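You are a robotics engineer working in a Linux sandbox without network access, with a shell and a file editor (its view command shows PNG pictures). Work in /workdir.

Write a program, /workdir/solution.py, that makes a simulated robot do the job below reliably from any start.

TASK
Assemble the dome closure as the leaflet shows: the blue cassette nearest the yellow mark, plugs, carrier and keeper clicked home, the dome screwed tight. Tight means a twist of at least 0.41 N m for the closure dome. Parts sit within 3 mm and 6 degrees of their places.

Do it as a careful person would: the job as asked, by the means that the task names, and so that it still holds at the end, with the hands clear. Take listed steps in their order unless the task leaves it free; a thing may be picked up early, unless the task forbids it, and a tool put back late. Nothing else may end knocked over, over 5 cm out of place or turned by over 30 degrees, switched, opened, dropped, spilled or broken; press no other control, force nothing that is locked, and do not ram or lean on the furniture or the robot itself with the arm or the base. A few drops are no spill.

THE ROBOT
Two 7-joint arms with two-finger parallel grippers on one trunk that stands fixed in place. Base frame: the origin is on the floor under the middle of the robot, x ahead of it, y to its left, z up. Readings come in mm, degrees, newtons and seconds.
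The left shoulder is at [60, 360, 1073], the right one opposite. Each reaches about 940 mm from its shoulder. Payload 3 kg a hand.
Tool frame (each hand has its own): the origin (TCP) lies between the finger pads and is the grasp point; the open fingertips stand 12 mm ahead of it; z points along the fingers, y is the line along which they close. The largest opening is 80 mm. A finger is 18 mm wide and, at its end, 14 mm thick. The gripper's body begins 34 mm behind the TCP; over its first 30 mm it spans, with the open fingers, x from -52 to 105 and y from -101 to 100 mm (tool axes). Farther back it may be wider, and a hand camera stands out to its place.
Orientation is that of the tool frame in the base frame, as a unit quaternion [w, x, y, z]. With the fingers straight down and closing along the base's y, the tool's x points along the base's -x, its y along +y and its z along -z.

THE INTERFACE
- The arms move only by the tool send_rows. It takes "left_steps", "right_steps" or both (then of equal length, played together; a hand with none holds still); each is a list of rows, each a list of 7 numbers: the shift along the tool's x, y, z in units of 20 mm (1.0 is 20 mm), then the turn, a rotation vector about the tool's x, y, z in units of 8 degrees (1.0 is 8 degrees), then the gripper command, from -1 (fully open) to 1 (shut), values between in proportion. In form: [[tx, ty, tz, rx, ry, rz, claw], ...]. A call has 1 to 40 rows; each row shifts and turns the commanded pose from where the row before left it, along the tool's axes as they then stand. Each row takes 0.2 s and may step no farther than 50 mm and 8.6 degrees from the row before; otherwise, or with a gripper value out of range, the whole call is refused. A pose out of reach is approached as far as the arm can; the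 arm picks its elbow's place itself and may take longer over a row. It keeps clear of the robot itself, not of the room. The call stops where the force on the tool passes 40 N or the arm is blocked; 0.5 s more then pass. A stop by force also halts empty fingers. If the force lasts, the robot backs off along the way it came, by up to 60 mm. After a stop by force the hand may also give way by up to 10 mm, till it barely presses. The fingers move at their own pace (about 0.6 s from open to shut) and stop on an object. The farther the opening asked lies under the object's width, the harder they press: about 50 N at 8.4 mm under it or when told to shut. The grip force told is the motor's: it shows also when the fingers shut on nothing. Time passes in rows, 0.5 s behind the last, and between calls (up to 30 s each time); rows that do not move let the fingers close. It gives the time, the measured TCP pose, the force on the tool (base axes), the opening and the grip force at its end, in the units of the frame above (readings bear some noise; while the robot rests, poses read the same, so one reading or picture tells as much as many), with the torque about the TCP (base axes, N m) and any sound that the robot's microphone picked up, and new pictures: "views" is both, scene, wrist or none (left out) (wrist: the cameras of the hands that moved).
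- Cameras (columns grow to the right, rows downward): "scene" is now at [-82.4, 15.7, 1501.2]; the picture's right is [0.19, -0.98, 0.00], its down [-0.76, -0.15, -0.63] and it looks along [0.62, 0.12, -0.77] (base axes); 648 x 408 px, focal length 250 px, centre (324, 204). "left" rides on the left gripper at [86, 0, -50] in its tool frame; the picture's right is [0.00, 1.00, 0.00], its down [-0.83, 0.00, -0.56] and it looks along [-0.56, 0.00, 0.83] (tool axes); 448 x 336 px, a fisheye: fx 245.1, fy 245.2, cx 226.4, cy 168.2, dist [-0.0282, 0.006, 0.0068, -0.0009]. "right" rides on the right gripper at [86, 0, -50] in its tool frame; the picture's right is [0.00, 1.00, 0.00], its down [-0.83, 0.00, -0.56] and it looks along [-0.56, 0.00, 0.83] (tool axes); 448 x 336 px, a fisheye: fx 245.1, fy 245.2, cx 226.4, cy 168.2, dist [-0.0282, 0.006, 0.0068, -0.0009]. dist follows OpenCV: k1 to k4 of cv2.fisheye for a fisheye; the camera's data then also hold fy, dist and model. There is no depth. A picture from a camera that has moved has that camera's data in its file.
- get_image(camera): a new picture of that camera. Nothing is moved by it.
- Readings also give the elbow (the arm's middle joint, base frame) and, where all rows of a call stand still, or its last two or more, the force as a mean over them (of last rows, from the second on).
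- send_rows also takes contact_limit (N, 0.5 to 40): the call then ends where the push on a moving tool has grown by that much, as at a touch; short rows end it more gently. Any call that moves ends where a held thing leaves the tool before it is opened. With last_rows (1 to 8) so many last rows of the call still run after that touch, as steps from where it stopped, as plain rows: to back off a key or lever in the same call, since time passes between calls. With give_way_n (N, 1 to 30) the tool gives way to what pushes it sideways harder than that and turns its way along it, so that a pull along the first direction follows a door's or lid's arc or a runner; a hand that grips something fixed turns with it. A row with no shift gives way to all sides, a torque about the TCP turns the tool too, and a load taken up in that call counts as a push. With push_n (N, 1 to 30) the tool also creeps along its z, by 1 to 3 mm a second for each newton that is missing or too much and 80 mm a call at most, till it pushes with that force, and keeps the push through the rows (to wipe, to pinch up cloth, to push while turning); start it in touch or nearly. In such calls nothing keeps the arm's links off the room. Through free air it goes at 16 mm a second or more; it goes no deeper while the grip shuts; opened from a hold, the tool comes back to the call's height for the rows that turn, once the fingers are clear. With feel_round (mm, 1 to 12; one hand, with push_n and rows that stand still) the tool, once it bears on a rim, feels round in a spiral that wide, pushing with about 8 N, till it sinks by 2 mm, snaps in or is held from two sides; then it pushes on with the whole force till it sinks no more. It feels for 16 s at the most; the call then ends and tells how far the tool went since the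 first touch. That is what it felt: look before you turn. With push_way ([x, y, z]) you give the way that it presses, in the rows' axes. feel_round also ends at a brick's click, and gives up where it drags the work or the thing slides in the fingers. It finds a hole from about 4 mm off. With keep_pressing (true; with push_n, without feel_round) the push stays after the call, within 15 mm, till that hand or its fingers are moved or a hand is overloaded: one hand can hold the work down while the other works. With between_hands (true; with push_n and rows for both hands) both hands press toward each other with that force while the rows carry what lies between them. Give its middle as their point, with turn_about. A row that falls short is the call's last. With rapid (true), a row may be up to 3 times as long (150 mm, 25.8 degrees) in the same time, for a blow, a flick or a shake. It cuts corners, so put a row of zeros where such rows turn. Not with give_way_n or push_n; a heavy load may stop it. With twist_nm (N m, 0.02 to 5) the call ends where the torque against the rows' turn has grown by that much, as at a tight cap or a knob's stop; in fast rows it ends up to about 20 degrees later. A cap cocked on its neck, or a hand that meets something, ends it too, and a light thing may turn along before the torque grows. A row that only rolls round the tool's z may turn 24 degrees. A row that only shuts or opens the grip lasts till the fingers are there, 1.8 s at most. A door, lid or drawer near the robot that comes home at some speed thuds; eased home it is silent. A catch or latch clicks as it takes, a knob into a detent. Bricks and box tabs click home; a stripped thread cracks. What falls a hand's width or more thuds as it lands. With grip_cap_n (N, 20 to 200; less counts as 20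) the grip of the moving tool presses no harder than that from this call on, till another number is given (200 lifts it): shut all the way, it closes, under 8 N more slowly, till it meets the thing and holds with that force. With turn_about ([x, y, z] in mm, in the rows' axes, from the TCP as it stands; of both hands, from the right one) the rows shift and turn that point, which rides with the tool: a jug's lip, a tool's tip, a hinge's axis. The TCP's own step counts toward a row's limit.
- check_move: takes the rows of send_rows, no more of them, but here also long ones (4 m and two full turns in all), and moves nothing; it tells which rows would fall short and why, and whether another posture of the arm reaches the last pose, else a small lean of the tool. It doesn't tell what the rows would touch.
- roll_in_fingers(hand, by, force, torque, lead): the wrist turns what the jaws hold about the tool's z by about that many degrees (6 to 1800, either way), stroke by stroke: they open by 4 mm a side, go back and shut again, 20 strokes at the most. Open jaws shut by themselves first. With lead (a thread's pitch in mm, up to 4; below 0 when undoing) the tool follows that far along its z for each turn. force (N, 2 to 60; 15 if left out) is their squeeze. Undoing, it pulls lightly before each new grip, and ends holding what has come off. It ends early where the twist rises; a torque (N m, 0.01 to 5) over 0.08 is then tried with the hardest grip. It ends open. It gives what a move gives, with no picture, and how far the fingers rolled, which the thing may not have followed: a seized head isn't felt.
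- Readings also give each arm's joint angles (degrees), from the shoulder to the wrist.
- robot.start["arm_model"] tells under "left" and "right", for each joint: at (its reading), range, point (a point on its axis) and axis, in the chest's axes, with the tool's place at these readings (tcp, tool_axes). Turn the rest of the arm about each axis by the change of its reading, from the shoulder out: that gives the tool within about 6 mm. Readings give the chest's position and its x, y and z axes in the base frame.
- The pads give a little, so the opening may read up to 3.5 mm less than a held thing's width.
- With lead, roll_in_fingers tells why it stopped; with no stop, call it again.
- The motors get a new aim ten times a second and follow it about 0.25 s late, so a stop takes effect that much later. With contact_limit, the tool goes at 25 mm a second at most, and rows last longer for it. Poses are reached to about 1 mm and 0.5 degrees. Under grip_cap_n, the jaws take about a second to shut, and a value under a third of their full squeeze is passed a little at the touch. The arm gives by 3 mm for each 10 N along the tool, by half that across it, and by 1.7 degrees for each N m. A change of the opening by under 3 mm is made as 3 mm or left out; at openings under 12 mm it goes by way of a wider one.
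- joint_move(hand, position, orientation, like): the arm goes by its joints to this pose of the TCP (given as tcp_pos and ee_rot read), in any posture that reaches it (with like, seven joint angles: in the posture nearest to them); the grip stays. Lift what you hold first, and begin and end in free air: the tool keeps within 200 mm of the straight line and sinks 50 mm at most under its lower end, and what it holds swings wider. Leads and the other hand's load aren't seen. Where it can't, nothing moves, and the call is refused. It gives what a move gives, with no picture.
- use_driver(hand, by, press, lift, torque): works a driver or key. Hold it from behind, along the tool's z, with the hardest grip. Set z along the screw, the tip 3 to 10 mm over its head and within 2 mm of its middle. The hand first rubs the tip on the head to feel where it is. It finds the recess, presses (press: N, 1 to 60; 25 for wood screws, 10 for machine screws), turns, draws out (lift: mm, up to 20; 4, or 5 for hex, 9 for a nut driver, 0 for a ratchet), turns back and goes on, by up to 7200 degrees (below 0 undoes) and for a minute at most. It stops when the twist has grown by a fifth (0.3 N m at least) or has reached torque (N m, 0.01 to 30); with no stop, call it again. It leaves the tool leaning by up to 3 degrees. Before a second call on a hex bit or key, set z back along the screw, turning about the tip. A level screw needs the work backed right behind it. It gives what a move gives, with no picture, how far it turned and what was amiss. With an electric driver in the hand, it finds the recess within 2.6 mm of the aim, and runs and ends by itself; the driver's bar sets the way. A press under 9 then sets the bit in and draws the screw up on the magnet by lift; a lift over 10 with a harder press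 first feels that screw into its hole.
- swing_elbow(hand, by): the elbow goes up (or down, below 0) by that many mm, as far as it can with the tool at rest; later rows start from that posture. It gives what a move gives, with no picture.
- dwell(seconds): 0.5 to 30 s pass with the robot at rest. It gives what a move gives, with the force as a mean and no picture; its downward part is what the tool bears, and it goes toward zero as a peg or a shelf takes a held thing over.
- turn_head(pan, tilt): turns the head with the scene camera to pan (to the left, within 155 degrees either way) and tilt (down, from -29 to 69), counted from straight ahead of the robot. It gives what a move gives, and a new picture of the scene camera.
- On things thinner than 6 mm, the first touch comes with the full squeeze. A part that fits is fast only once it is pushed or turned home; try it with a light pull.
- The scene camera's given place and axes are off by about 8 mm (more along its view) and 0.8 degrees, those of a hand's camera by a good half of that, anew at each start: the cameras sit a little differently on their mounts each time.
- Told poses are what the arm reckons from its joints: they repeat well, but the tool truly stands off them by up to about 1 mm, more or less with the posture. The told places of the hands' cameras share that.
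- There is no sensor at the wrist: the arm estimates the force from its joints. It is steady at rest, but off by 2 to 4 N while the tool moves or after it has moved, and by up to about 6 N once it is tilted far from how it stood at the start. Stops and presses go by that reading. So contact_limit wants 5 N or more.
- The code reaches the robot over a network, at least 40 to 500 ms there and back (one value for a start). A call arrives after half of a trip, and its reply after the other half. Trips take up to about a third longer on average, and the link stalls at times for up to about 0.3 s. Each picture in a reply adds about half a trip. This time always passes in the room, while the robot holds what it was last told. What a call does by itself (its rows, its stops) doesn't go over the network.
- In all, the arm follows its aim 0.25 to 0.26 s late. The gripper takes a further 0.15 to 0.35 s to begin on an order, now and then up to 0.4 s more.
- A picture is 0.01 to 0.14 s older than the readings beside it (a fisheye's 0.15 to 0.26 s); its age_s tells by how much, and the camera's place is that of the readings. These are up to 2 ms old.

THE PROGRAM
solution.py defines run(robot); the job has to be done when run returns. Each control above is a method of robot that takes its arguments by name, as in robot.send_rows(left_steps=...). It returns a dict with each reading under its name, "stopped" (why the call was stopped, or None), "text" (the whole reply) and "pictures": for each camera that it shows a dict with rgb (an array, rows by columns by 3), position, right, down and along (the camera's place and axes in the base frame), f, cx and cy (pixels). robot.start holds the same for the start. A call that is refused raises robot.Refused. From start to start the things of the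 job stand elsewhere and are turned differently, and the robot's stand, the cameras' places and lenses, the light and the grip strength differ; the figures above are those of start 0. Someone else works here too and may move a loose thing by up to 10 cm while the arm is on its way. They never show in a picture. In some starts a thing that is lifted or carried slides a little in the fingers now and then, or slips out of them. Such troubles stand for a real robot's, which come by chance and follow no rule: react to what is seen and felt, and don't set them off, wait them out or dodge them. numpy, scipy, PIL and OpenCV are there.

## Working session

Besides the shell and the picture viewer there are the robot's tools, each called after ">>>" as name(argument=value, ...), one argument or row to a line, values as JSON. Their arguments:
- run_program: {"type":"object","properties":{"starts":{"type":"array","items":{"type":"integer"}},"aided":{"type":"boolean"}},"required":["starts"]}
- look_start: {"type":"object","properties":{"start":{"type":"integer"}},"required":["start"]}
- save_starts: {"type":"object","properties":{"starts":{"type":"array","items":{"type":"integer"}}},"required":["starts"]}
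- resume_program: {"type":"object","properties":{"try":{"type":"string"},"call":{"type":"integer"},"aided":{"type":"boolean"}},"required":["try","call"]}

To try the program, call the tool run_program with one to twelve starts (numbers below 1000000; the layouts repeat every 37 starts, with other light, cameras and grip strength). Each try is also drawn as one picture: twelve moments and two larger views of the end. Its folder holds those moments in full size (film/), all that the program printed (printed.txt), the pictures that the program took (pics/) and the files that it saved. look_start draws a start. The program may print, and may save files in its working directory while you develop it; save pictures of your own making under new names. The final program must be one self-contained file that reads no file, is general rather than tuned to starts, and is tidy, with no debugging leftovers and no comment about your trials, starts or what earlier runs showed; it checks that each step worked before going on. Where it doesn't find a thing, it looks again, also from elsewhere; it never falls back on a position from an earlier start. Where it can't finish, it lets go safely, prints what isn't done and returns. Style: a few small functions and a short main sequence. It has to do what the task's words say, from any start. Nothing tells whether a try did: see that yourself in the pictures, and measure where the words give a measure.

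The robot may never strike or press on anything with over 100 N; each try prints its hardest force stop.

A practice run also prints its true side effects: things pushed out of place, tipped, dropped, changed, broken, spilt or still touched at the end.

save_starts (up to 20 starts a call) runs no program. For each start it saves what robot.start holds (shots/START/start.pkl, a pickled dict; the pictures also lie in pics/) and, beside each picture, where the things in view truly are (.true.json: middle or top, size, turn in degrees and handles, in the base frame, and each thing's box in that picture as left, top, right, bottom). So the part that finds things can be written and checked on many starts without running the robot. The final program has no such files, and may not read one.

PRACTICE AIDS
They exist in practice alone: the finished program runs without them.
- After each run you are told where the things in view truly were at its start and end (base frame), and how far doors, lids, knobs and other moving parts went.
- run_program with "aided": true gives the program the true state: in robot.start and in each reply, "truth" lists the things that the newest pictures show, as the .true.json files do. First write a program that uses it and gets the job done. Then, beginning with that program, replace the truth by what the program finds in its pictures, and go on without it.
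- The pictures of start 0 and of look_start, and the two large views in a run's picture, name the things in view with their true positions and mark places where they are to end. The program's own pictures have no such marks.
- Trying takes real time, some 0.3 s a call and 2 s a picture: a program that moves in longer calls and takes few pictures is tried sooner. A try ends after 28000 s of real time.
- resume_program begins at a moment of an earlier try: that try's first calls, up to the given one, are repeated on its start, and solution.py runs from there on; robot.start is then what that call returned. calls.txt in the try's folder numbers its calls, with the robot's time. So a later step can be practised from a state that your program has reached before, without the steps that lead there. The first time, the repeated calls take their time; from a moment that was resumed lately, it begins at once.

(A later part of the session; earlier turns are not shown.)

```bash
cd /workdir; sed -n 1,420p final_v1.py
```

```text
"""Assembles the dome closure: ring, plugs, carrier, cassettes, keeper, dome."""
from collections import namedtuple
from contextlib import suppress
from copy import copy
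from functools import cached_property, lru_cache, reduce
from itertools import islice, permutations, product
from operator import itemgetter

import cv2
import numpy as np
from scipy.fft import irfft2, rfft2
from scipy.spatial.transform import Rotation


# ---------------------------------------------------------------- geometry
# Lengths are in mm, angles in degrees; a pose is a 4 x 4 matrix.

TABLE = 740.0
UP = np.array([0.0, 0.0, 1.0])
inv = np.linalg.inv


def unit(v):
    v = np.asarray(v, float)
    return v / np.maximum(np.linalg.norm(v, axis=-1, keepdims=True), 1e-9)


def shift(x=0.0, y=0.0, z=0.0):
    pose = np.eye(4)
    pose[:3, 3] = x, y, z
    return pose


def turn(x=0.0, y=0.0, z=0.0):
    pose = np.eye(4)
    pose[:3, :3] = cv2.Rodrigues(np.radians([float(x), float(y), float(z)]))[0]
    return pose


def nudge(six):
    return shift(*six[:3]) @ turn(*six[3:6])


def turn_between(a, b):
    """Rotation vector that takes pose a to pose b, in a's axes."""
    return Rotation.from_matrix(a[:3, :3].T @ b[:3, :3]).as_rotvec(degrees=True)


def apply(pose, points):
    return np.asarray(points, float) @ pose[:3, :3].T + pose[:3, 3]


def lifted(pose, height):
    return shift(z=height) @ pose


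def apart(a, b):
    """How far poses differ, with a degree counted as 2 mm."""
    return np.linalg.norm((a - b)[..., :3, :] * [81, 81, 81, 1], axis=(-2, -1))


def lean(pose):
    """How far a tool's fingers are from pointing straight down."""
    return np.degrees(np.arccos(np.clip(-pose[..., 2, 2], -1, 1)))


def box(x0, x1, y0, y1, z0, z1, solid=True, seen=True):
    low, high = np.array([x0, y0, z0], float), np.array([x1, y1, z1], float)
    return Block(False, (low + high) / 2, np.abs(high - low) / 2, solid, seen)


def cyl(r, z0, z1, x=0.0, y=0.0, solid=True, seen=True):
    return Block(True, np.array([x, y, (z0 + z1) / 2]), np.array([r, r, (z1 - z0) / 2]), solid, seen)


Block = namedtuple("Block", "round mid half solid seen")


class Shape:
    """Boxes and upright cylinders, added or cut away in turn; 'seen' ones give edges to match."""

    def __init__(self, *blocks):
        self.blocks = blocks
        low = np.min([b.mid - b.half for b in blocks], axis=0)
        high = np.max([b.mid + b.half for b in blocks], axis=0)
        self.mid, self.half = (low + high) / 2, (high - low) / 2
        self.cell = max(self.half.max() / 14, 1.2)

    def distance(self, points):
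        result = np.full(points.shape[:-1], 1e6)
        for b in self.blocks:
            d = np.abs(points - b.mid)
            if b.round:
                parts = [np.hypot(d[..., 0], d[..., 1]) - b.half[0], d[..., 2] - b.half[2]]
            else:
                parts = [d[..., i] - b.half[i] for i in range(3)]
            d = np.sqrt(sum(np.maximum(p, 0) ** 2 for p in parts)) + np.minimum(reduce(np.maximum, parts), 0)
            result = np.minimum(result, d) if b.solid else np.maximum(result, -d)
        return result

    def _spread(self, length):
        n = max(int(length / min(0.8 * self.cell, 2.5)), 1)
        return (np.arange(n) + 0.5) / n * 2 - 1

    @cached_property
    def creases(self):
        """Points on the sharp outer edges, and the edges' directions there."""
        points, ways = [], []
        for b in (b for b in self.blocks if b.seen):
            if b.round:
                for end, a in product((-1, 1), np.pi * self._spread(2 * np.pi * b.half[0])):
                    points.append(b.mid + b.half * [np.cos(a), np.sin(a), end])
                    ways.append([-np.sin(a), np.cos(a), 0])
                continue
            for axis, s, t in product(range(3), (-1, 1), (-1, 1)):
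                for u in self._spread(2 * b.half[axis]):
                    points.append(b.mid + b.half * np.roll([u, s, t], axis))
                    ways.append(np.eye(3)[axis])
        points, ways = np.array(points), np.array(ways)
        a = unit(np.cross(ways, UP) + np.abs(ways[:, 2:]) * [1, 0, 0])
        b = np.cross(ways, a)
        filled = sum(self.distance(points + 0.2 * (s * a + t * b)) < 0 for s, t in product((-1, 1), repeat=2))
        return points[filled == 1], ways[filled == 1]

    @cached_property
    def skin(self):
        """Points on the solid blocks' edges and flanks, for finding collisions."""
        points = []
        for b in (b for b in self.blocks if b.solid):
            if b.round:
                angles, heights = np.arange(24) * np.pi / 12, np.linspace(-1, 1, 2 + int(b.half[2] / 10))
                points += [b.mid + b.half * [np.cos(a), np.sin(a), h] for a, h in product(angles, heights)]
            else:
                points += [b.mid + b.half * np.roll([u, s, t], axis) for axis, s, t in product(range(3), (-1, 1), (-1, 1))
                           for u in np.linspace(-1, 1, 3 + int(b.half[axis] / 5))]
        return np.array(points)

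    @cached_property
    def cloud(self):
        """Points that lie densely over the whole surface, for drawing silhouettes."""
        grid = np.stack(np.meshgrid(*(np.linspace(m - h, m + h, 2 + int(3 * h / self.cell))
                                      for m, h in zip(self.mid, self.half - 0.2))), -1).reshape(-1, 3)
        return grid[np.abs(self.distance(grid) / self.cell + 0.4) < 0.4]

    @cached_property
    def facets(self):
        """Some points scattered over the outer surface, and the normals there."""
        points = self.mid + (self.half + 1) * np.random.default_rng(0).uniform(-1, 1, (20000, 3))
        points = points[np.abs(self.distance(points) - 0.5) < 0.5]
        normals = unit(np.transpose([self.distance(points + d) - self.distance(points - d) for d in 0.1 * np.eye(3)]))
        points -= 1.3 * normals
        outer = ((normals * (points - self.mid)).sum(1) > 0) & (self.distance(points) < -0.1)
        return points[outer][:200], normals[outer][:200]

    def gap(self, pose, other, other_pose, enough=40.0):
        """The distance to another shape (below 0 where they overlap), counted up to 'enough'."""
        result, relative = enough, inv(other_pose) @ pose
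        for a, b, a_in_b in ((self, other, relative), (other, self, inv(relative))):
            points = apply(a_in_b, a.skin)
            near = (np.abs(points - b.mid) < b.half + result).all(1)
            result = b.distance(points[near]).min(initial=result)
        return result

    def levelled(self, pose):
        """The pose, tipped about the shape's middle till it lies on its nearest side."""
        axis = max([*pose[:3, :3].T, *-pose[:3, :3].T], key=itemgetter(2))
        tip = turn(*unit(np.cross(axis, UP)) * np.degrees(np.arccos(min(axis[2], 1))))
        return shift(*apply(pose, self.mid)) @ tip @ shift(*-apply(pose, self.mid)) @ pose

    def grounded(self, pose):
        """The pose, raised or lowered till the shape just touches the table."""
        return lifted(pose, TABLE - apply(pose, self.skin)[:, 2].min())

    def outline(self, eye):
        """The creases, and the cylinders' flanks as seen from the eye."""
        points, ways = map(list, self.creases)
        for b in (b for b in self.blocks if b.round and b.solid and b.seen):
            d = eye[:2] - b.mid[:2]
            if np.hypot(*d) > 1.05 * b.half[0]:
                for side, u in product((-1, 1), self._spread(2 * b.half[2])):
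                    a = np.arctan2(d[1], d[0]) + side * np.arccos(b.half[0] / np.hypot(*d))
                    points.append(b.mid + b.half * [np.cos(a), np.sin(a), u])
                    ways.append(UP)
        return np.array(points), np.array(ways)

    def crossed(self, starts, ways, reach):
        """Whether each ray passes through the shape within its reach."""
        ways = np.where(np.abs(ways) < 1e-9, 1e-9, ways)
        a, b = (self.mid - self.half - starts) / ways, (self.mid + self.half - starts) / ways
        enter = np.maximum(np.minimum(a, b).max(1), 0)
        leave = np.minimum(np.maximum(a, b).min(1), reach)
        hit = enter < leave
        depth = enter[hit, None] + (leave - enter)[hit, None] * np.linspace(0.02, 1, 40) ** 1.6
        hit[hit] = (self.distance(starts[hit, None] + depth[..., None] * ways[hit, None]) < -0.12).any(1)
        return hit


# ---------------------------------------------------------------- the parts
# Each part's frame has its origin under its middle and stands as the part is assembled.
# The base's lugs lie along its x; its yellow mark is on the -y side.

BASE = Shape(
    cyl(45, 0, 16, seen=False), cyl(53, 16, 23.6, seen=False), cyl(42, 23.6, 42, seen=False),
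    box(-57, 57, -11, 11, 4, 23.6, seen=False), box(-93, 93, -11, 11, 4, 23.6),
    cyl(3.9, 4, 23.6, x=82.1, solid=False), cyl(3.9, 4, 23.6, x=-82.1, solid=False),
    cyl(40, 42, 44.3), box(-32.2, 32.2, -18.2, 18.2, 44.3, 52), box(-30.5, 30.5, -16.5, 16.5, 44.3, 52, solid=False),
    *(cyl(r, 44.3, 51.2, y=y, solid=r > 8) for y in (-29, 29) for r in (9.2, 7.2)))
RING = Shape(cyl(49, 0, 8), cyl(42.9, 0, 8, solid=False))
PLUG = Shape(cyl(6, 0, 7.9), cyl(7.95, 7.9, 21.5))
CARRIER = Shape(box(-29, 29, -15, 15, 0, 67.6), box(-21.1, 21.1, -15, 15, 9.5, 67.6, solid=False))
CASSETTE = Shape(box(-24.5, 24.5, -3, 3, 0, 79.8))
KEEPER = Shape(box(-27.9, 27.9, -15.4, 15.4, 0, 13.7), box(-25.4, 25.4, -12.9, 12.9, 0, 10, solid=False))
DOME = Shape(cyl(47, 0, 116), cyl(43.7, 0, 112, solid=False), cyl(47, 116, 118, seen=False),
             cyl(41, 118, 125, seen=False), cyl(31, 125, 130, seen=False), cyl(21.9, 130, 144))
STAND = Shape(box(-36, 36, -64, 64, 0, 8), *(box(-28.2, 28.2, y - 6.5, y + 6.5, 8, 26) for y in (-42, 0, 42)))
LEAFLET = Shape(box(-210.3, 210.3, 0, 2, 3.5, 306.5), box(-210, 210, 2, 80, 40, 290, seen=False),
                *(box(-201, 201, 0, 0.5, z, z + 87, solid=False) for z in (11.5, 99.5, 187.5)))

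# The edges of one finger that its hand's camera sees, from the face of its pad.
FINGER_EDGES = np.array([
    [8.59, 1.01, 9.23, 8.69, 8.01, 9.28], [8.79, 9.48, -4.5, 8.55, 9.47, 8.49],
    [-8.93, 1.0, -5.83, -9.05, 6.99, -5.91], [7.0, 8.13, -6.32, -7.0, 8.12, -6.31],
    [8.84, 9.2, -8.18, 9.8, 15.78, -19.65], [8.74, 14.31, 8.0, 8.73, 14.47, -3.99],
    [9.22, 16.03, -7.35, 9.74, 24.23, -20.49], [-9.46, 9.18, -8.14, -10.39, 14.56, -17.22]]).reshape(-1, 2, 3)
CAMERA_MOUNT = shift(86, 0, -50.6) @ turn(y=-34.2) @ turn(z=90)


class Fingers(Shape):
    """A hand's fingers and body, in its tool frame."""

    def __init__(self, opening):
        self.pad = opening / 2
        steps = ((0, 15.5, -7, 12.2), (7, 22, -16, -7), (11, 27, -36, -16))
        super().__init__(box(-22, 22, -103, 103, -110, -33),
                         *(box(-10, 10, s * (self.pad + a - 0.5), s * (self.pad + b), z0, z1)
                           for s in (-1, 1) for a, b, z0, z1 in steps))

    def outline(self, eye):
        ends = FINGER_EDGES + [0, self.pad, 0]
        a, b = np.concatenate([ends, ends * [1, -1, 1]]).transpose(1, 0, 2)
        t = np.linspace(0, 1, 10)[:, None, None]
        return (a + t * (b - a)).reshape(-1, 3), np.tile(unit(b - a), (10, 1))


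# ---------------------------------------------------------------- measuring poses in pictures

CREASE = 0.3
Fit = namedtuple("Fit", "pose quality count")


def sample(image, pixels, how=cv2.INTER_CUBIC):
    p = np.atleast_2d(*np.clip(np.moveaxis(pixels, -1, 0), -1e4, 1e4).astype(np.float32))
    return cv2.remap(image, *p, how, borderMode=cv2.BORDER_REPLICATE)


def tints(rgb):
    """Each pixel's lightness, redness and blueness against the table's, which is the warmest common colour."""
    values = np.log(rgb + 4) @ np.float32([[1 / 12, 1, 0], [1 / 12, -1, -1], [1 / 12, 0, 1]])
    bright, reds, blues = values[values[..., 0] > 0.9], np.arange(-0.1, 0.24, 0.01), np.arange(-0.33, 0.02, 0.01)
    counts = cv2.GaussianBlur(np.histogram2d(*bright.T[1:], [reds, blues])[0], (0, 0), 1.5)
    blue, red = cv2.minMaxLoc(counts * np.exp(5 * reds[1:, None] - 10 * blues[1:]))[3]
    table = bright[np.linalg.norm(bright[:, 1:] - [reds[red], blues[blue]], axis=1) < 0.04]
    return np.maximum(values - np.median(table if len(table) else values[0], 0), np.float32([-0.3, -9, -9]))


class View:
    """A hand camera's picture with its pose, and the shapes (with their poses) that may hide things in it."""

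    def __init__(self, picture, pose, blockers=()):
        self.lens, self.pose, self.eye, self.blockers = picture, pose, pose[:3, 3], list(blockers)
        self.rgb = cv2.GaussianBlur(picture["rgb"].astype(np.float32), (0, 0), 0.7)
        self.tints, self.twins = tints(self.rgb), []

    def toward(self, thing, *blockers):
        """This view, with all the other things as blockers too."""
        view = copy(self)
        view.blockers = [*self.blockers, *blockers, *((t.shape, t.pose) for t in thing.others)]
        return view

    def only_for(self, thing):
        """Likewise, and other things of about its colour also blank out what lies before them."""
        view = self.toward(thing)
        view.twins = [t.shape for t in thing.others if np.linalg.norm(np.subtract(t.colour, thing.colour)) < 0.3]
        return view

    def project(self, points):
        lens, c = self.lens, (points - self.eye) @ self.pose[:3, :3]
        r = np.hypot(c[..., 0], c[..., 1])
        angle = np.arctan2(r, c[..., 2])
        scale = angle * np.polyval([*lens["dist"][::-1], 1], np.minimum(angle, 1.5) ** 2) / np.maximum(r, 1e-9)
        return c[..., :2] * scale[..., None] * [lens["f"], lens["fy"]] + [lens["cx"], lens["cy"]]

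    def shows(self, pixels):
        middle = np.array(self.rgb.shape[1::-1]) / 2
        return (np.abs(pixels - middle) < middle - 4).all(-1) & (np.linalg.norm(pixels - middle, axis=-1) < 240)

    def likeness(self, points, *colours):
        """How much the picture has one of these colours where the points lie, from 0 to 1."""
        seen, best = sample(self.tints, self.project(points)), 0
        for colour in colours:
            scale = np.minimum(np.linalg.norm(seen, axis=-1), 0.6 * np.linalg.norm(colour)) if any(colour) else 0.15
            best = np.maximum(best, 1 / (1 + (np.linalg.norm(seen - colour, axis=-1) / (scale + 1e-6)) ** 4))
        return best

    def hidden(self, points, blockers):
        ways, reach = unit(self.eye - points), np.linalg.norm(self.eye - points, axis=1)
        result = np.zeros(len(points), bool)
        for shape, pose in blockers:
            result |= shape.crossed(apply(inv(pose), points), ways @ pose[:3, :3], reach)
        return result

    @cached_property
    def depths(self):
        """Roughly how far each pixel sees before one of the known things is in the way."""
        result = np.full(self.rgb.shape[:2], 1e4, np.float32)
        for shape, pose in self.blockers:
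            points = apply(pose, shape.cloud)
            pixels, far = self.project(points), np.linalg.norm(points - self.eye, axis=1)
            keep = self.shows(pixels)
            if keep.any():
                own = np.full_like(result, 1e4)
                column, row = pixels[keep].astype(int).T
                np.minimum.at(own, (row, column), np.float32(far[keep]) * (shape not in self.twins))
                dot = int(shape.cell * self.lens["f"] / np.median(far[keep]) * 0.45) * 2 + 3
                result = np.minimum(result, cv2.erode(own, np.ones((dot, dot))))
        return result

    def sees(self, points):
        pixels, far = self.project(points), np.linalg.norm(points - self.eye, axis=-1)
        return self.shows(pixels) & (sample(self.depths, pixels, cv2.INTER_NEAREST) > far)

    def edges(self, shape, pose):
        """The shape's visible edge points (in its frame), their pixels, the edges' normals there, and their weights.

        An edge counts for less where it is foreshortened, and where it is only a crease within the outline.
        """
        eye = apply(inv(pose), self.eye)
        points, ways = shape.outline(eye)
        pixels, rays = self.project(apply(pose, points)), unit(points - eye)
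        along = self.project(apply(pose, points + 0.1 * ways)) - pixels
        keep, weights = self.shows(pixels), np.ones(len(points))
        if not isinstance(shape, Fingers):
            keep[keep] = ~self.hidden(apply(pose, points[keep]), [(shape, pose), *self.blockers])
            weights = np.linalg.norm(np.cross(ways, rays), axis=1) * np.where(shape.distance(points + rays) < 0, CREASE, 1)
        return points[keep], pixels[keep], unit(along[keep])[:, ::-1] * [-1, 1], weights[keep]

    def contrast(self, pixels, normals, span):
        """Colour change per pixel along each normal, at half-pixel offsets within the span."""
        offsets = np.arange(-2 * span - 1, 2 * span + 2) / 2
        line = pixels[:, None] + offsets[:, None] * normals[:, None]
        side = normals[:, None, ::-1] * [1, -1]
        profile = sum(sample(self.rgb, line + k * side) for k in (-1, 0, 1)) / 3
        return offsets[1:-1], np.linalg.norm(profile[:, 2:] - profile[:, :-2], axis=2)


def nearest_edges(offsets, contrast, reach):
    """For each profile, the offset of the likeliest edge and a weight for its strength."""
    before, at, after = contrast[:, :-2], contrast[:, 1:-1], contrast[:, 2:]
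    score = at / (at + 15) * ((at > before) & (at >= after)) * np.exp(-0.5 * (offsets[1:-1] / reach) ** 2)
    pick = np.arange(len(score)), score.argmax(1)
    a, b, c = before[pick], at[pick], after[pick]
    fine = np.clip(0.25 * (a - c) / np.minimum(a - 2 * b + c, -1e-6), -0.25, 0.25)
    return offsets[1:-1][pick[1]] + fine, b ** 2 / (b ** 2 + 10 ** 2) * (score[pick] > 0)


def linearise(sights, place, x, span):
    """Contrast profiles across the model's edges, how each edge moves with the six freedoms, and its share."""
    profiles, slopes, shares = [], [], []
    for view, shape, offset in sights:
        points, pixels, normals, weights = view.edges(shape, place(x) @ offset)
        if len(points):
            offsets, contrast = view.contrast(pixels, normals, span)
            moved = [view.project(apply(place(x + 0.01 * d) @ offset, points)) for d in np.eye(6)]
            profiles.append(contrast)
            slopes.append(((np.array(moved) - pixels) * normals).sum(-1).T / 0.01)
            shares += list(weights)
    return (offsets, np.vstack(profiles), np.vstack(slopes), np.divide(shares, sum(shares))) if profiles else None


def best_guess(offsets, contrast, slopes, shares, slack):
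    """Of many random displacements, the one that lays the most model edges on picture edges."""
    peaks = cv2.dilate(contrast, np.ones((1, 5))) <= contrast
    score = cv2.GaussianBlur((peaks * contrast / (contrast + 15)).astype(np.float32), (11, 1), 2.2) * 5.5
    rng, best = np.random.default_rng(0), np.zeros(6)
    for spread in (1.0, 0.25):
        tries = best + rng.normal(size=(2500, 6)) * slack * spread * np.linspace(0, 1.3, 2500)[:, None] ** 0.5
        column = np.clip(np.rint((tries @ slopes.T - offsets[0]) * 2).astype(int), 0, len(offsets) - 1)
        total = score[np.arange(len(score)), column] @ shares - 0.004 * ((tries / slack) ** 2).sum(1)
        best = tries[total.argmax()]
    return best


def refine(sights, pose, frame, slack, search=16, worth=25):
    """Fits a pose to the edges in the sights (view, shape, offset); slack is its doubt along and about frame's axes.

    Neighbouring edge points err alike, so together they count for no more than 'worth' separate ones.
    """
    slack, rest, x = np.array(slack, float), inv(frame) @ pose, np.zeros(6)

    def place(x):
        return frame @ nudge(x) @ rest

    model = linearise(sights, place, x, search) if search else None
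    if model:
        x = best_guess(*model, slack)
    for reach in (2.0, 1.3, 0.9, 0.9):
        model = linearise(sights, place, x, 5)
        if not model:
            return Fit(pose, 0.0, 0)
        found, strength = nearest_edges(*model[:2], reach)
        slopes, shares, step = *model[2:], np.zeros(6)
        for _ in range(5):
            doubt = (1 + ((slopes @ step - found) / (0.6 * reach)) ** 2) ** 2
            weight = 1.2 * min(worth, len(found)) * shares * strength / doubt
            normal = slopes.T @ (slopes * weight[:, None]) + np.diag(slack ** -2)
            step = np.linalg.solve(normal, slopes.T @ (weight * found) - x / slack ** 2)
        x = x + step
    agree = np.abs(slopes @ step - found) < 0.8
    return Fit(place(x), float(shares @ (strength * agree)), len(found))
```

```bash
cd /workdir; sed -n 420,860p final_v1.py
```

```text
# ---------------------------------------------------------------- the arms

DOWN = turn(y=180)
HAND = Shape(box(-21, 21, -103, 103, -112, -34), box(-52, -21, -18, 18, -86, -46), cyl(48, -290, -112),
             box(21, 106, -22, 22, -90, -47), box(106, 119, -22, 22, -90, -62))


class Trouble(Exception):
    """A step did not go as it should."""


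class Moved(Trouble):
    """A thing is no longer where it was seen."""


class Lost(Trouble):
    """A thing isn't seen anywhere."""


class Refused(Trouble):
    """The robot won't make a move."""


class Chain:
    """An arm's kinematics, for many postures at once."""

    def __init__(self, model, chest, outward):
        self.rest = np.radians(model["at"])
        self.low, self.high = np.radians(model["range"]).T
        self.low[3] = max(self.low[3], np.radians(20))  # the elbow is stretched out before its stop
        self.points, self.axes = np.add(model["point"], chest), unit(model["axis"])
        self.points[5] -= 90 * outward * self.axes[5]  # in the wrist's housing, which stands out on the inner side
        self.tool = shift(*np.add(model["tcp"], chest))
        self.tool[:3, :3] = Rotation.from_matrix(np.transpose(model["tool_axes"])).as_matrix()

    def forward(self, angles):
        """Tool poses, and a point on and the direction of each joint's axis."""
        pose, points, axes = np.tile(np.eye(4), (len(angles), 1, 1)), [], []
        for point, axis, angle in zip(self.points, self.axes, (angles - self.rest).T[..., None, None]):
            points.append(pose[:, :3, :3] @ point + pose[:, :3, 3])
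            axes.append(pose[:, :3, :3] @ axis)
            k = np.cross(np.eye(3), axis)
            pose[:, :3, :3] = pose[:, :3, :3] @ (np.eye(3) + np.sin(angle) * k + (1 - np.cos(angle)) * k @ k)
            pose[:, :3, 3] = points[-1] - pose[:, :3, :3] @ point
        return pose @ self.tool, np.stack(points, 1), np.stack(axes, 1)

    def strain(self, angles):
        """A cost that grows near the joints' limits and as the elbow swings out, and its slope."""
        half = (self.high - self.low) / 2
        u, swing = (angles - self.low) / half - 1, angles * [0, 0, 1, 0, 0, 0, 0]
        return (2 * u ** 8 + 0.1 * u ** 2 + 0.3 * swing ** 2).sum(1), (16 * u ** 7 + 0.2 * u) / half + 0.6 * swing

    def solve(self, goals, angles):
        """Joint angles for the goals, found from the given ones, and their strain (inf if out of reach)."""
        for ease in [0.12] * 30 + [0] * 6:
            pose, points, axes = self.forward(angles)
            twist = Rotation.from_matrix(goals[:, :3, :3] @ pose[:, :3, :3].transpose(0, 2, 1)).as_rotvec()
            error = np.hstack([(goals - pose)[:, :3, 3] / 300, twist])
            moves = np.concatenate([np.cross(axes, pose[:, None, :3, 3] - points) / 300, axes], 2)
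            step = -ease * self.strain(angles)[1].clip(-1, 1)
            rest = error - (step[:, None] @ moves)[:, 0]
            step += (moves @ np.linalg.solve(moves.transpose(0, 2, 1) @ moves + 0.002 * np.eye(6), rest[..., None]))[..., 0]
            step /= np.maximum(1, np.abs(step).max(1, keepdims=True) / 0.5)
            angles = np.clip(angles + step, self.low + 0.12, self.high - 0.12)
        return angles, np.where(np.linalg.norm(error, axis=1) < 0.003, self.strain(angles)[0], np.inf)

    def postures(self, goals):
        """The least strained joint angles for each goal, and that strain."""
        seeds = self.rest * [1, 1, 0, 1, 0, 1, 0] + np.radians([[0] * 6 + [roll] for roll in (-150, -45, 60)])
        angles, strain = self.solve(np.repeat(goals, 3, axis=0), np.tile(seeds, (len(goals), 1)))
        best = np.arange(len(goals)) * 3 + strain.reshape(-1, 3).argmin(1)
        return angles[best], strain[best]


@lru_cache(maxsize=None)
def fingers(opening):
    return Fingers(opening)


def clearance(things, tool, opening, joints=None, load=None):
    """The least distance of a hand, its forearm (given the joints' points) and its load from the things."""
    bodies = [(HAND, tool), (fingers(round(opening)), tool)] + ([(load.shape, tool @ load.in_hand)] if load else [])
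    least = min(apply(tool, HAND.skin)[:, 2].min() - TABLE, 40)
    for thing in (t for t in things if t.pose is not None and t is not load):
        for shape, pose in bodies:
            least = shape.gap(pose, thing.shape, thing.pose, least) if least > 0 else least
        for end, radius in () if joints is None else ((joints[4], 85), (joints[5], 65)):
            forearm = apply(inv(thing.pose), np.linspace(joints[3], end, 8))
            least = min(least, thing.shape.distance(forearm).min() - radius, end[2] - TABLE - radius)
    return least


class Arm:
    """One arm: its readings, its camera and its moves among the things."""

    def __init__(self, robot, side, things):
        self.robot, self.side, self.things, self.reply = robot, side, things, robot.start
        self.outward = 1 if side == "left" else -1
        self.chain = Chain(robot.start["arm_model"][side], robot.start["chest position"], self.outward)
        self.mount, self.opening, self.load, self.clicked, self.tried = CAMERA_MOUNT, 80.0, None, False, []
        self.home = shift(300, 660 * self.outward, 1130) @ DOWN

    def read(self, name):
        return np.array(self.reply[f"{self.side}_{name}"], float)

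    @property
    def pose(self):
        pose = shift(*self.read("tcp_pos"))
        pose[:3, :3] = Rotation.from_quat(np.roll(self.read("ee_rot"), -1)).as_matrix()
        return pose

    @property
    def width(self):
        return float(self.read("width"))

    @property
    def angles(self):
        return np.radians(self.read("joint angles"))

    def order(self, control, **arguments):
        """Calls one of the robot's controls; returns why it was stopped, if so."""
        try:
            self.reply = control(**arguments)
        except self.robot.Refused as refusal:
            raise Refused(str(refusal))
        self.clicked |= any(word in str(self.reply.get("heard")) for word in ("snap", "click"))
        if self.load:
            self.load.pose = self.pose @ self.load.in_hand
            if "left the tool" in str(self.reply["stopped"]):
                raise Trouble(f"the {self.load.name} has slipped out of the fingers")
        return self.reply["stopped"]

    def send(self, steps, **options):
        """Plays steps (mm and degrees, in the tool's axes); returns why they were stopped, if so."""
        claw = float(np.clip(1 - self.opening / 40, -1, 1))
        rows = [[*map(float, np.divide(step, [20, 20, 20, 8, 8, 8])), claw] for step in steps]
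        return self.order(self.robot.send_rows, **{f"{self.side}_steps": rows}, **options)

    def grip(self, opening, **options):
        self.opening = min(opening, 80.0)
        self.send([np.zeros(6)], **options)
        return self.width

    def glide(self, *goals, pace=25.0, **options):
        """Moves the tool in straight lines through the goals, by 'pace' mm a row; returns why it stopped, if so."""
        steps = []
        for start, goal in zip((self.pose, *goals), goals):
            way, twist = (inv(start) @ goal)[:3, 3], turn_between(start, goal)
            n = int(max(np.linalg.norm(way) / pace, np.linalg.norm(twist) / 8.4)) + 1
            steps += [np.r_[apply(turn(*-twist * i / n), way), twist] / n for i in range(n)]
        for first in range(0, len(steps), 40):
            if self.send(steps[first:first + 40], **options):
                break
        return self.reply["stopped"]

    def move(self, *goals, **options):
        """Glides through the goals and makes sure of arriving; a hand that was pressing gets there at the second go."""
        stopped = self.glide(*goals, **options)
        if not stopped and apart(self.pose, goals[-1]) > 3:
            stopped = self.glide(goals[-1], **options)
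        if stopped or apart(self.pose, goals[-1]) > 8:
            raise Trouble(stopped or f"the {self.side} arm falls short")

    def push(self, force):
        """Presses straight down with this force for a moment."""
        self.send([np.zeros(6)] * 7, push_n=force, push_way=(-self.pose[2, :3]).tolist())

    def look(self):
        self.send([np.zeros(6)], views="wrist")
        return View(self.reply["pictures"][self.side], self.pose @ self.mount, [(fingers(round(self.width)), self.pose)])

    def headroom(self, tool, joints):
        """How far a pose on the way must be raised to pass everything."""
        for rise in range(0, 330, 15):
            pose = lifted(tool, rise)
            lowest = apply(pose @ self.load.in_hand, self.load.shape.skin)[:, 2].min() if self.load else np.inf
            if min(lowest, pose[2, 3] - 25) > TABLE + 12 and \
                    clearance(self.things, pose, self.width, joints + rise * UP, self.load) > 18:
                return rise
        raise Trouble("no free way")

    def route(self, goal, angles, straight):
        """Stops on the way to the goal, no higher than need be, and their postures."""
        start = self.pose
        legs = 1 + int(max(np.linalg.norm((goal - start)[:3, 3]) / 160, np.abs(angles - self.angles).max() / 0.7))
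        postures = np.linspace(self.angles, angles, 5 * legs + 1)
        path, joints, _ = self.chain.forward(postures)
        offsets = straight * (np.linspace(start[:3, 3], goal[:3, 3], len(path)) - path[:, :3, 3])
        path[:, :3, 3] += offsets
        path[0], path[-1] = start, goal
        rises = [self.headroom(*at) for at in zip(path, joints + offsets[:, None])]
        floor = path[::5, 2, 3] + [max(rises[max(k - 4, 0):k + 5]) for k in range(0, len(path), 5)]
        path[::5, 2, 3] = np.minimum(np.maximum.accumulate(floor), np.maximum.accumulate(floor[::-1])[::-1])
        return path[::5], postures[::5]

    def travel(self, goal, angles=None):
        """Goes over the things to the goal, in short legs so that the arm takes the planned postures."""
        angles = self.chain.postures(goal[None])[0][0] if angles is None else angles
        stops, postures = self.route(goal, angles, straight=True)
        if np.isinf(self.chain.solve(stops, postures)[1]).any():
            stops, postures = self.route(goal, angles, straight=False)
        if self.glide(stops[0]):
            raise Trouble(self.reply["stopped"])
        for stop, posture in zip(stops[1:], postures[1:]):
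            self.swing(stop, posture)
        self.move(goal, pace=15, contact_limit=12)

    def swing(self, goal, angles):
        """Goes to the goal by the joints, in the posture nearest to these angles; if that is refused, by rows."""
        quaternion = np.roll(Rotation.from_matrix(goal[:3, :3]).as_quat(), 1)
        try:
            stopped = self.order(self.robot.joint_move, hand=self.side, position=goal[:3, 3].tolist(),
                                 orientation=quaternion.tolist(), like=np.degrees(angles).tolist())
        except Refused:
            stopped = self.glide(goal, contact_limit=15)
        if stopped:
            raise Trouble(stopped)

    @property
    def parked(self):
        return apart(self.pose, self.home) < 20

    def park(self):
        if not self.parked:
            self.travel(self.home)

    def calibrate(self):
        """Finds how the camera sits on the hand from the edges of its own fingers, turning from a busy background."""
        for heading in (0, -50, 50, -100, 100):
            if heading:
                self.travel(shift(450, 300 * self.outward, 1080) @ turn(z=heading) @ DOWN)
            sights = []
            for opening in (20, 50, 80):
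                self.grip(opening)
                sights.append((View(self.look().lens, CAMERA_MOUNT), Fingers(self.width), np.eye(4)))
            starts = (CAMERA_MOUNT @ shift(*offset) @ inv(CAMERA_MOUNT)
                      for offset in product((-9, -3, 3, 9), (-9, -3, 3, 9), range(-18, 19, 6)))
            fit = max((refine(sights, start, CAMERA_MOUNT, [4, 4, 4, 0.4, 0.4, 0.4], worth=500) for start in starts),
                      key=lambda f: f.quality)
            if fit.quality > 0.66:
                self.mount = inv(fit.pose) @ CAMERA_MOUNT
                return
        raise Trouble(f"the {self.side} camera doesn't show its fingers")


# ---------------------------------------------------------------- ways to hold and move a part

# A grip's pose is the tool's, in the part's frame. A kind of part may be put down in its 'rests' and may also
# have fallen into its 'falls'; let go in one of its 'tips', it sinks onto a rest. It looks the same in all its 'likes'.
# Counted up from its seat, it enters at 'entry', has room for the fingers at 'drop', and is guided from 'catch'.
# One that clicks home has a 'press': the fingertips on its top.
Grip = namedtuple("Grip", "pose width opening cost")
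Kind = namedtuple("Kind", "shape rests falls likes grips entry drop catch press tips",
                  defaults=([], [np.eye(4)], [], 0, 0, 0, None, []))
Way = namedtuple("Way", "cost arm grip tool angles")
Move = namedtuple("Move", "cost pick goal")


def grips(frame, width, opening, pitches, cost=0.0):
    """Grips that close along the frame's y, pitched about it; below 0 the camera is on the lower side."""
    return [Grip(frame @ turn(y=pitch) @ DOWN, width, opening, cost + abs(pitch) / 500) for pitch in pitches]


UPRIGHT, ACROSS, ENDWISE, HALF_TURN = np.eye(4), turn(z=90), turn(x=-90), turn(z=180)
ROUND, TWO_WAY = [turn(z=angle) for angle in range(0, 360, 15)], [UPRIGHT, HALF_TURN]
EITHER_END = TWO_WAY + [shift(z=79.8) @ turn(x=180) @ like for like in TWO_WAY]
KINDS = {
    "leaflet": Kind(LEAFLET, [turn(x=-29.5)]),
    "stand": Kind(STAND, [UPRIGHT], [], TWO_WAY),
    "base": Kind(BASE, [UPRIGHT], [], TWO_WAY,
                 grips(shift(85, 0, 20), 22, 42, [50, 55]) + grips(shift(-85, 0, 20), 22, 42, [-10, -19, -32])),
    "ring": Kind(RING, [UPRIGHT], [], ROUND,
                 grips(shift(0, 46, 13.7), 6, 26, [0]) + grips(shift(0, 46, 16), 6, 26, [25], 0.5), entry=28, drop=28),
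    "plug": Kind(PLUG, [shift(z=7.9) @ turn(y=90)], [UPRIGHT, shift(z=21.1) @ turn(y=180)], ROUND,
                 grips(shift(z=22), 15.8, 32, [-45, 0]) +
                 grips(shift(z=14.5), 15.8, 32, [-65, -90, 90, 115, 135, -132], 0.2) +
                 grips(shift(z=10.5) @ ENDWISE, 21.3, 38, [0], 0.3) +
                 grips(shift(z=10.5) @ ENDWISE @ HALF_TURN, 21.3, 38, [0], 0.3),
                 entry=7, drop=3, catch=4, press=Grip(shift(z=33.7) @ DOWN, 1, 0, 0), tips=[turn(y=112)]),
    "carrier": Kind(CARRIER, [shift(z=15) @ turn(x=90), UPRIGHT], [shift(z=29) @ turn(y=90)], TWO_WAY,
                    grips(shift(z=57) @ ACROSS, 58, 76, [-45, 0]) +
                    grips(shift(z=30) @ ACROSS, 58, 76, [-65, -90, 90, 115, 135]) +
                    grips(shift(0, 6, 4.8) @ ENDWISE, 9.5, 26, [0, 30], 0.3) +
                    grips(shift(0, 6, 4.8) @ ENDWISE @ HALF_TURN, 9.5, 26, [0, 30], 0.3),
                    entry=8, catch=8.5, press=Grip(shift(z=79.8) @ ACROSS @ DOWN, 38, 38, 0)),
    "cassette": Kind(CASSETTE, [UPRIGHT, shift(z=3) @ turn(x=90)], [shift(z=8), shift(z=24.5) @ turn(y=90)], EITHER_END,
                     grips(shift(0, -6, 74) @ ACROSS, 49, 64, [0]) + grips(shift(0, 6, 74) @ ACROSS, 49, 64, [0]) +
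                     grips(shift(0, 12, 80) @ ACROSS, 49, 64, [-45], 0.5) + grips(shift(0, 11, 40) @ ACROSS, 49, 64, [-90]) +
                     grips(shift(-22, 0, 40), 6, 26, [-90], 1.0) + grips(shift(z=74), 6, 26, [0], 2.5),
                     entry=58, catch=12, tips=[turn(x=20) @ turn(y=90)]),
    "keeper": Kind(KEEPER, [UPRIGHT, shift(z=15.4) @ turn(x=90)], [], TWO_WAY,
                   grips(shift(z=13.7), 31, 48, [0, 20, 40]) + grips(shift(z=13.7) @ ACROSS, 56, 74, [0, 20, 40], 0.1) +
                   grips(shift(z=7) @ ACROSS, 56, 74, [-45, -90, -127], 1.0),
                   entry=12, catch=4.5, press=Grip(shift(z=25.9) @ ACROSS @ DOWN, 16, 16, 0), tips=[turn(x=97)]),
    "dome": Kind(DOME, [UPRIGHT, shift(z=47) @ turn(y=90)], [], ROUND,
                 grips(shift(z=143.7), 46, 62, [0]) + grips(shift(z=146.5), 46, 62, [-25, -45, -65]) +
                 grips(shift(-8, 0, 141), 46, 62, [-90], 0.3) + grips(shift(0, 45.3, 1), 3.5, 24, [120, 135, 150], 1.5),
                 entry=100, catch=9),
}
TAN, BLACK, GREY, WHITE = (0, 0, 0), (-0.27, -0.08, 0.2), (-0.05, -0.09, 0.18), (0.08, -0.07, 0.15)
RED, ORANGE, GREEN, BLUE = (-0.14, 0.7, 0.07), (-0.12, 0.4, -0.18), (-0.16, -0.5, -0.19), (-0.18, -0.4, 0.55)


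class Thing:
    """One of the things on the table; its seat is its assembled pose in the base's frame."""

    def __init__(self, things, name, kind, colour, seat=None):
        self.things, self.name, self.kind, self.colour, self.seat = things, name, KINDS[kind], colour, seat
        self.shape, self.pose, self.mounted, self.grip, self.in_hand = self.kind.shape, None, {}, None, None
        self.astray, self.misses = False, 0  # whether it may have fallen; how often in a row a hand has failed to take it
        things.append(self)

    @property
    def others(self):
        return [t for t in self.things if t not in self.pieces and t.pose is not None]

    @property
    def pieces(self):
        """The thing and all that is mounted on it, with their poses in its frame."""
        return {self: UPRIGHT, **self.mounted}

    @property
    def middle(self):
        return apply(self.pose, self.shape.mid)

    def put(self, pose):
        for piece, offset in self.pieces.items():
            piece.pose = pose @ offset

    def supposing(self, pose, question):
        """The answer to a question if the thing had this pose."""
        before = self.pose
        self.put(pose)
        answer = question()
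        self.put(before)
        return answer


def off_table(tool, opening):
    """The tool pose, raised as far as its fingertips need."""
    corners = list(product((-9, 9), (-opening / 2 - 14, opening / 2 + 14), [12.2]))
    return lifted(tool, max(TABLE + 1.5 - apply(tool, corners)[:, 2].min(), 0))


def workable(arm, tool):
    """Whether the wrist is clear of both shoulders, and the hand's lean and its jaws' slant suit its height."""
    height, (x, y, _) = tool[2, 3] - TABLE, apply(tool, -200 * UP)
    own, other = (np.hypot(x - 60, y - 360 * side) for side in (arm.outward, -arm.outward))
    return own > 190 and other > 260 and \
        lean(tool) < (92 if height > 120 else 68) and abs(tool[2, 1]) < (0.72 if height > 35 else 0.15)


def best_way(arm, thing, grip, tools, opening, rise):
    """Of these tool poses, the one that the arm can come to and leave most easily, and has tried least; None if none."""
    tools = np.array([off_table(t, opening) for t in tools if workable(arm, t)])
    if not len(tools):
        return None
    angles, strain = arm.chain.postures(tools)
    if np.isfinite(strain).any():
        near = np.concatenate([tools @ shift(z=-50), lifted(tools, rise)])
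        strain = np.maximum(strain, arm.chain.solve(near, np.tile(angles, (2, 1)))[1].reshape(2, -1).max(0))
    for tool in arm.tried:
        strain += 0.5 * (apart(tools, tool) < 50) + 0.3 * (np.linalg.norm((tools - tool)[:, :3, 3], axis=1) < 50)
    others, best = [t for t in arm.things if t is not thing], None
    for k in np.argsort(strain)[:np.isfinite(strain).sum()]:
        if best and best.cost < strain[k] + 0.1:
            break
        tool, joints = tools[k], arm.chain.forward(angles[k:k + 1])[1][0]
        room = min(clearance(others, tool, opening, joints), clearance(others, tool, grip.width - 1) + 0.5)
        for pose in (tool @ shift(z=-25), tool @ shift(z=-50), lifted(tool, 40)):
            room = min(room, clearance(others, pose, opening)) if room > 0 else room
        cost = strain[k] + 2 / (1 + max(room, 0)) + abs(tool[2, 1])
        if room > 0 and (not best or cost < best.cost):
            best = Way(cost, arm, grip, tool, angles[k])
    return best


def easiest(arms, thing, grip, tools, rise):
    """The best way of any of the arms to one of these tool poses; None if none."""
    ways = (best_way(arm, thing, grip, tools, grip.opening, rise) for arm in arms)
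    return min(filter(None, ways), key=lambda way: way.cost, default=None)


def pickups(arms, thing, pose, skews=(0,)):
    """The ways to take hold of the thing where it has this pose."""
    found = (best_way(arm, thing, grip, [pose @ like @ grip.pose @ turn(z=skew)
                                         for like, skew in product(thing.kind.likes, skews)], grip.opening, 40)
             for arm in arms for grip in thing.kind.grips)
    return sorted(filter(None, found), key=lambda way: way.cost + way.grip.cost)


def placing(arm, thing, grip, in_hand, goal, hover=30):
    """The best way to set the thing at the goal, in any of its like turns."""
    tools = [goal @ like @ inv(in_hand) for like in thing.kind.likes]
    return best_way(arm, thing, grip, tools, grip.width + 10, thing.kind.entry + 20 if goal[2, 3] > TABLE + 35 else hover)


def cheapest_move(picks, thing, pose, goal):
    best = None
    for pick in picks:
        cost = pick.cost + pick.grip.cost
        if best and best.cost < cost + 0.1:
            break
        place = placing(pick.arm, thing, pick.grip, inv(pick.tool) @ pose, goal)
        if place and (not best or cost + place.cost < best.cost):
            best = Move(cost + place.cost, pick, goal)
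    return best


def stages(thing, spots):
    """Poses in which to put the thing down for a new grip: roomy and near ones first."""
    points = np.c_[spots, np.full(len(spots), TABLE + 12)]
    room = np.min([t.shape.distance(apply(inv(t.pose), points)) for t in thing.others], axis=0)
    merit, places = np.minimum(room - thing.shape.half.max(), 60) - 0.2 * np.linalg.norm(spots - [520, 0], axis=1), []
    for _ in range(6):
        places.append(spots[merit.argmax()])
        merit[np.linalg.norm(spots - places[-1], axis=1) < 70] = -np.inf
    for rests, (x, y) in product((thing.kind.rests, thing.kind.tips), places):
        for rest, yaw in product(rests, (0, 45, -45, 90, -90, 180)):
            centred = thing.shape.grounded(shift(*-apply(rest, thing.shape.mid)) @ rest)
            top = np.degrees(np.arctan2(rest[1, 2], rest[0, 2]))
            pose = shift(x, y) @ turn(z=180 - top + yaw) @ centred
            if all(thing.shape.gap(pose, t.shape, t.pose, 12) >= 12 for t in thing.others):
                yield pose


def plan(arms, thing, seat, stages):
    """The next move for the thing: to its seat, or else to one of the stages, where it can be taken better."""
    picks = pickups(arms, thing, thing.pose)
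    best, makeshifts = cheapest_move(picks, thing, thing.pose, seat), []
    if not picks and thing.shape is not CASSETTE:  # jaws that come askew turn a part straight, unless it is thin
        picks = [way for way in pickups(arms, thing, thing.pose, skews=(-25, 25))
                 if fingers(way.grip.opening).gap(way.tool, thing.shape, thing.pose) > 0]
    for tried, stage in enumerate(stages if picks else []):
        if best and best.cost < 3 + tried / 3:
            break
        first, rest = cheapest_move(picks, thing, thing.pose, stage), thing.shape.levelled(stage)
        second = first and cheapest_move(pickups(arms, thing, rest), thing, rest, seat)
        makeshifts += [first._replace(cost=first.cost + tried / 10)] if first else []
```

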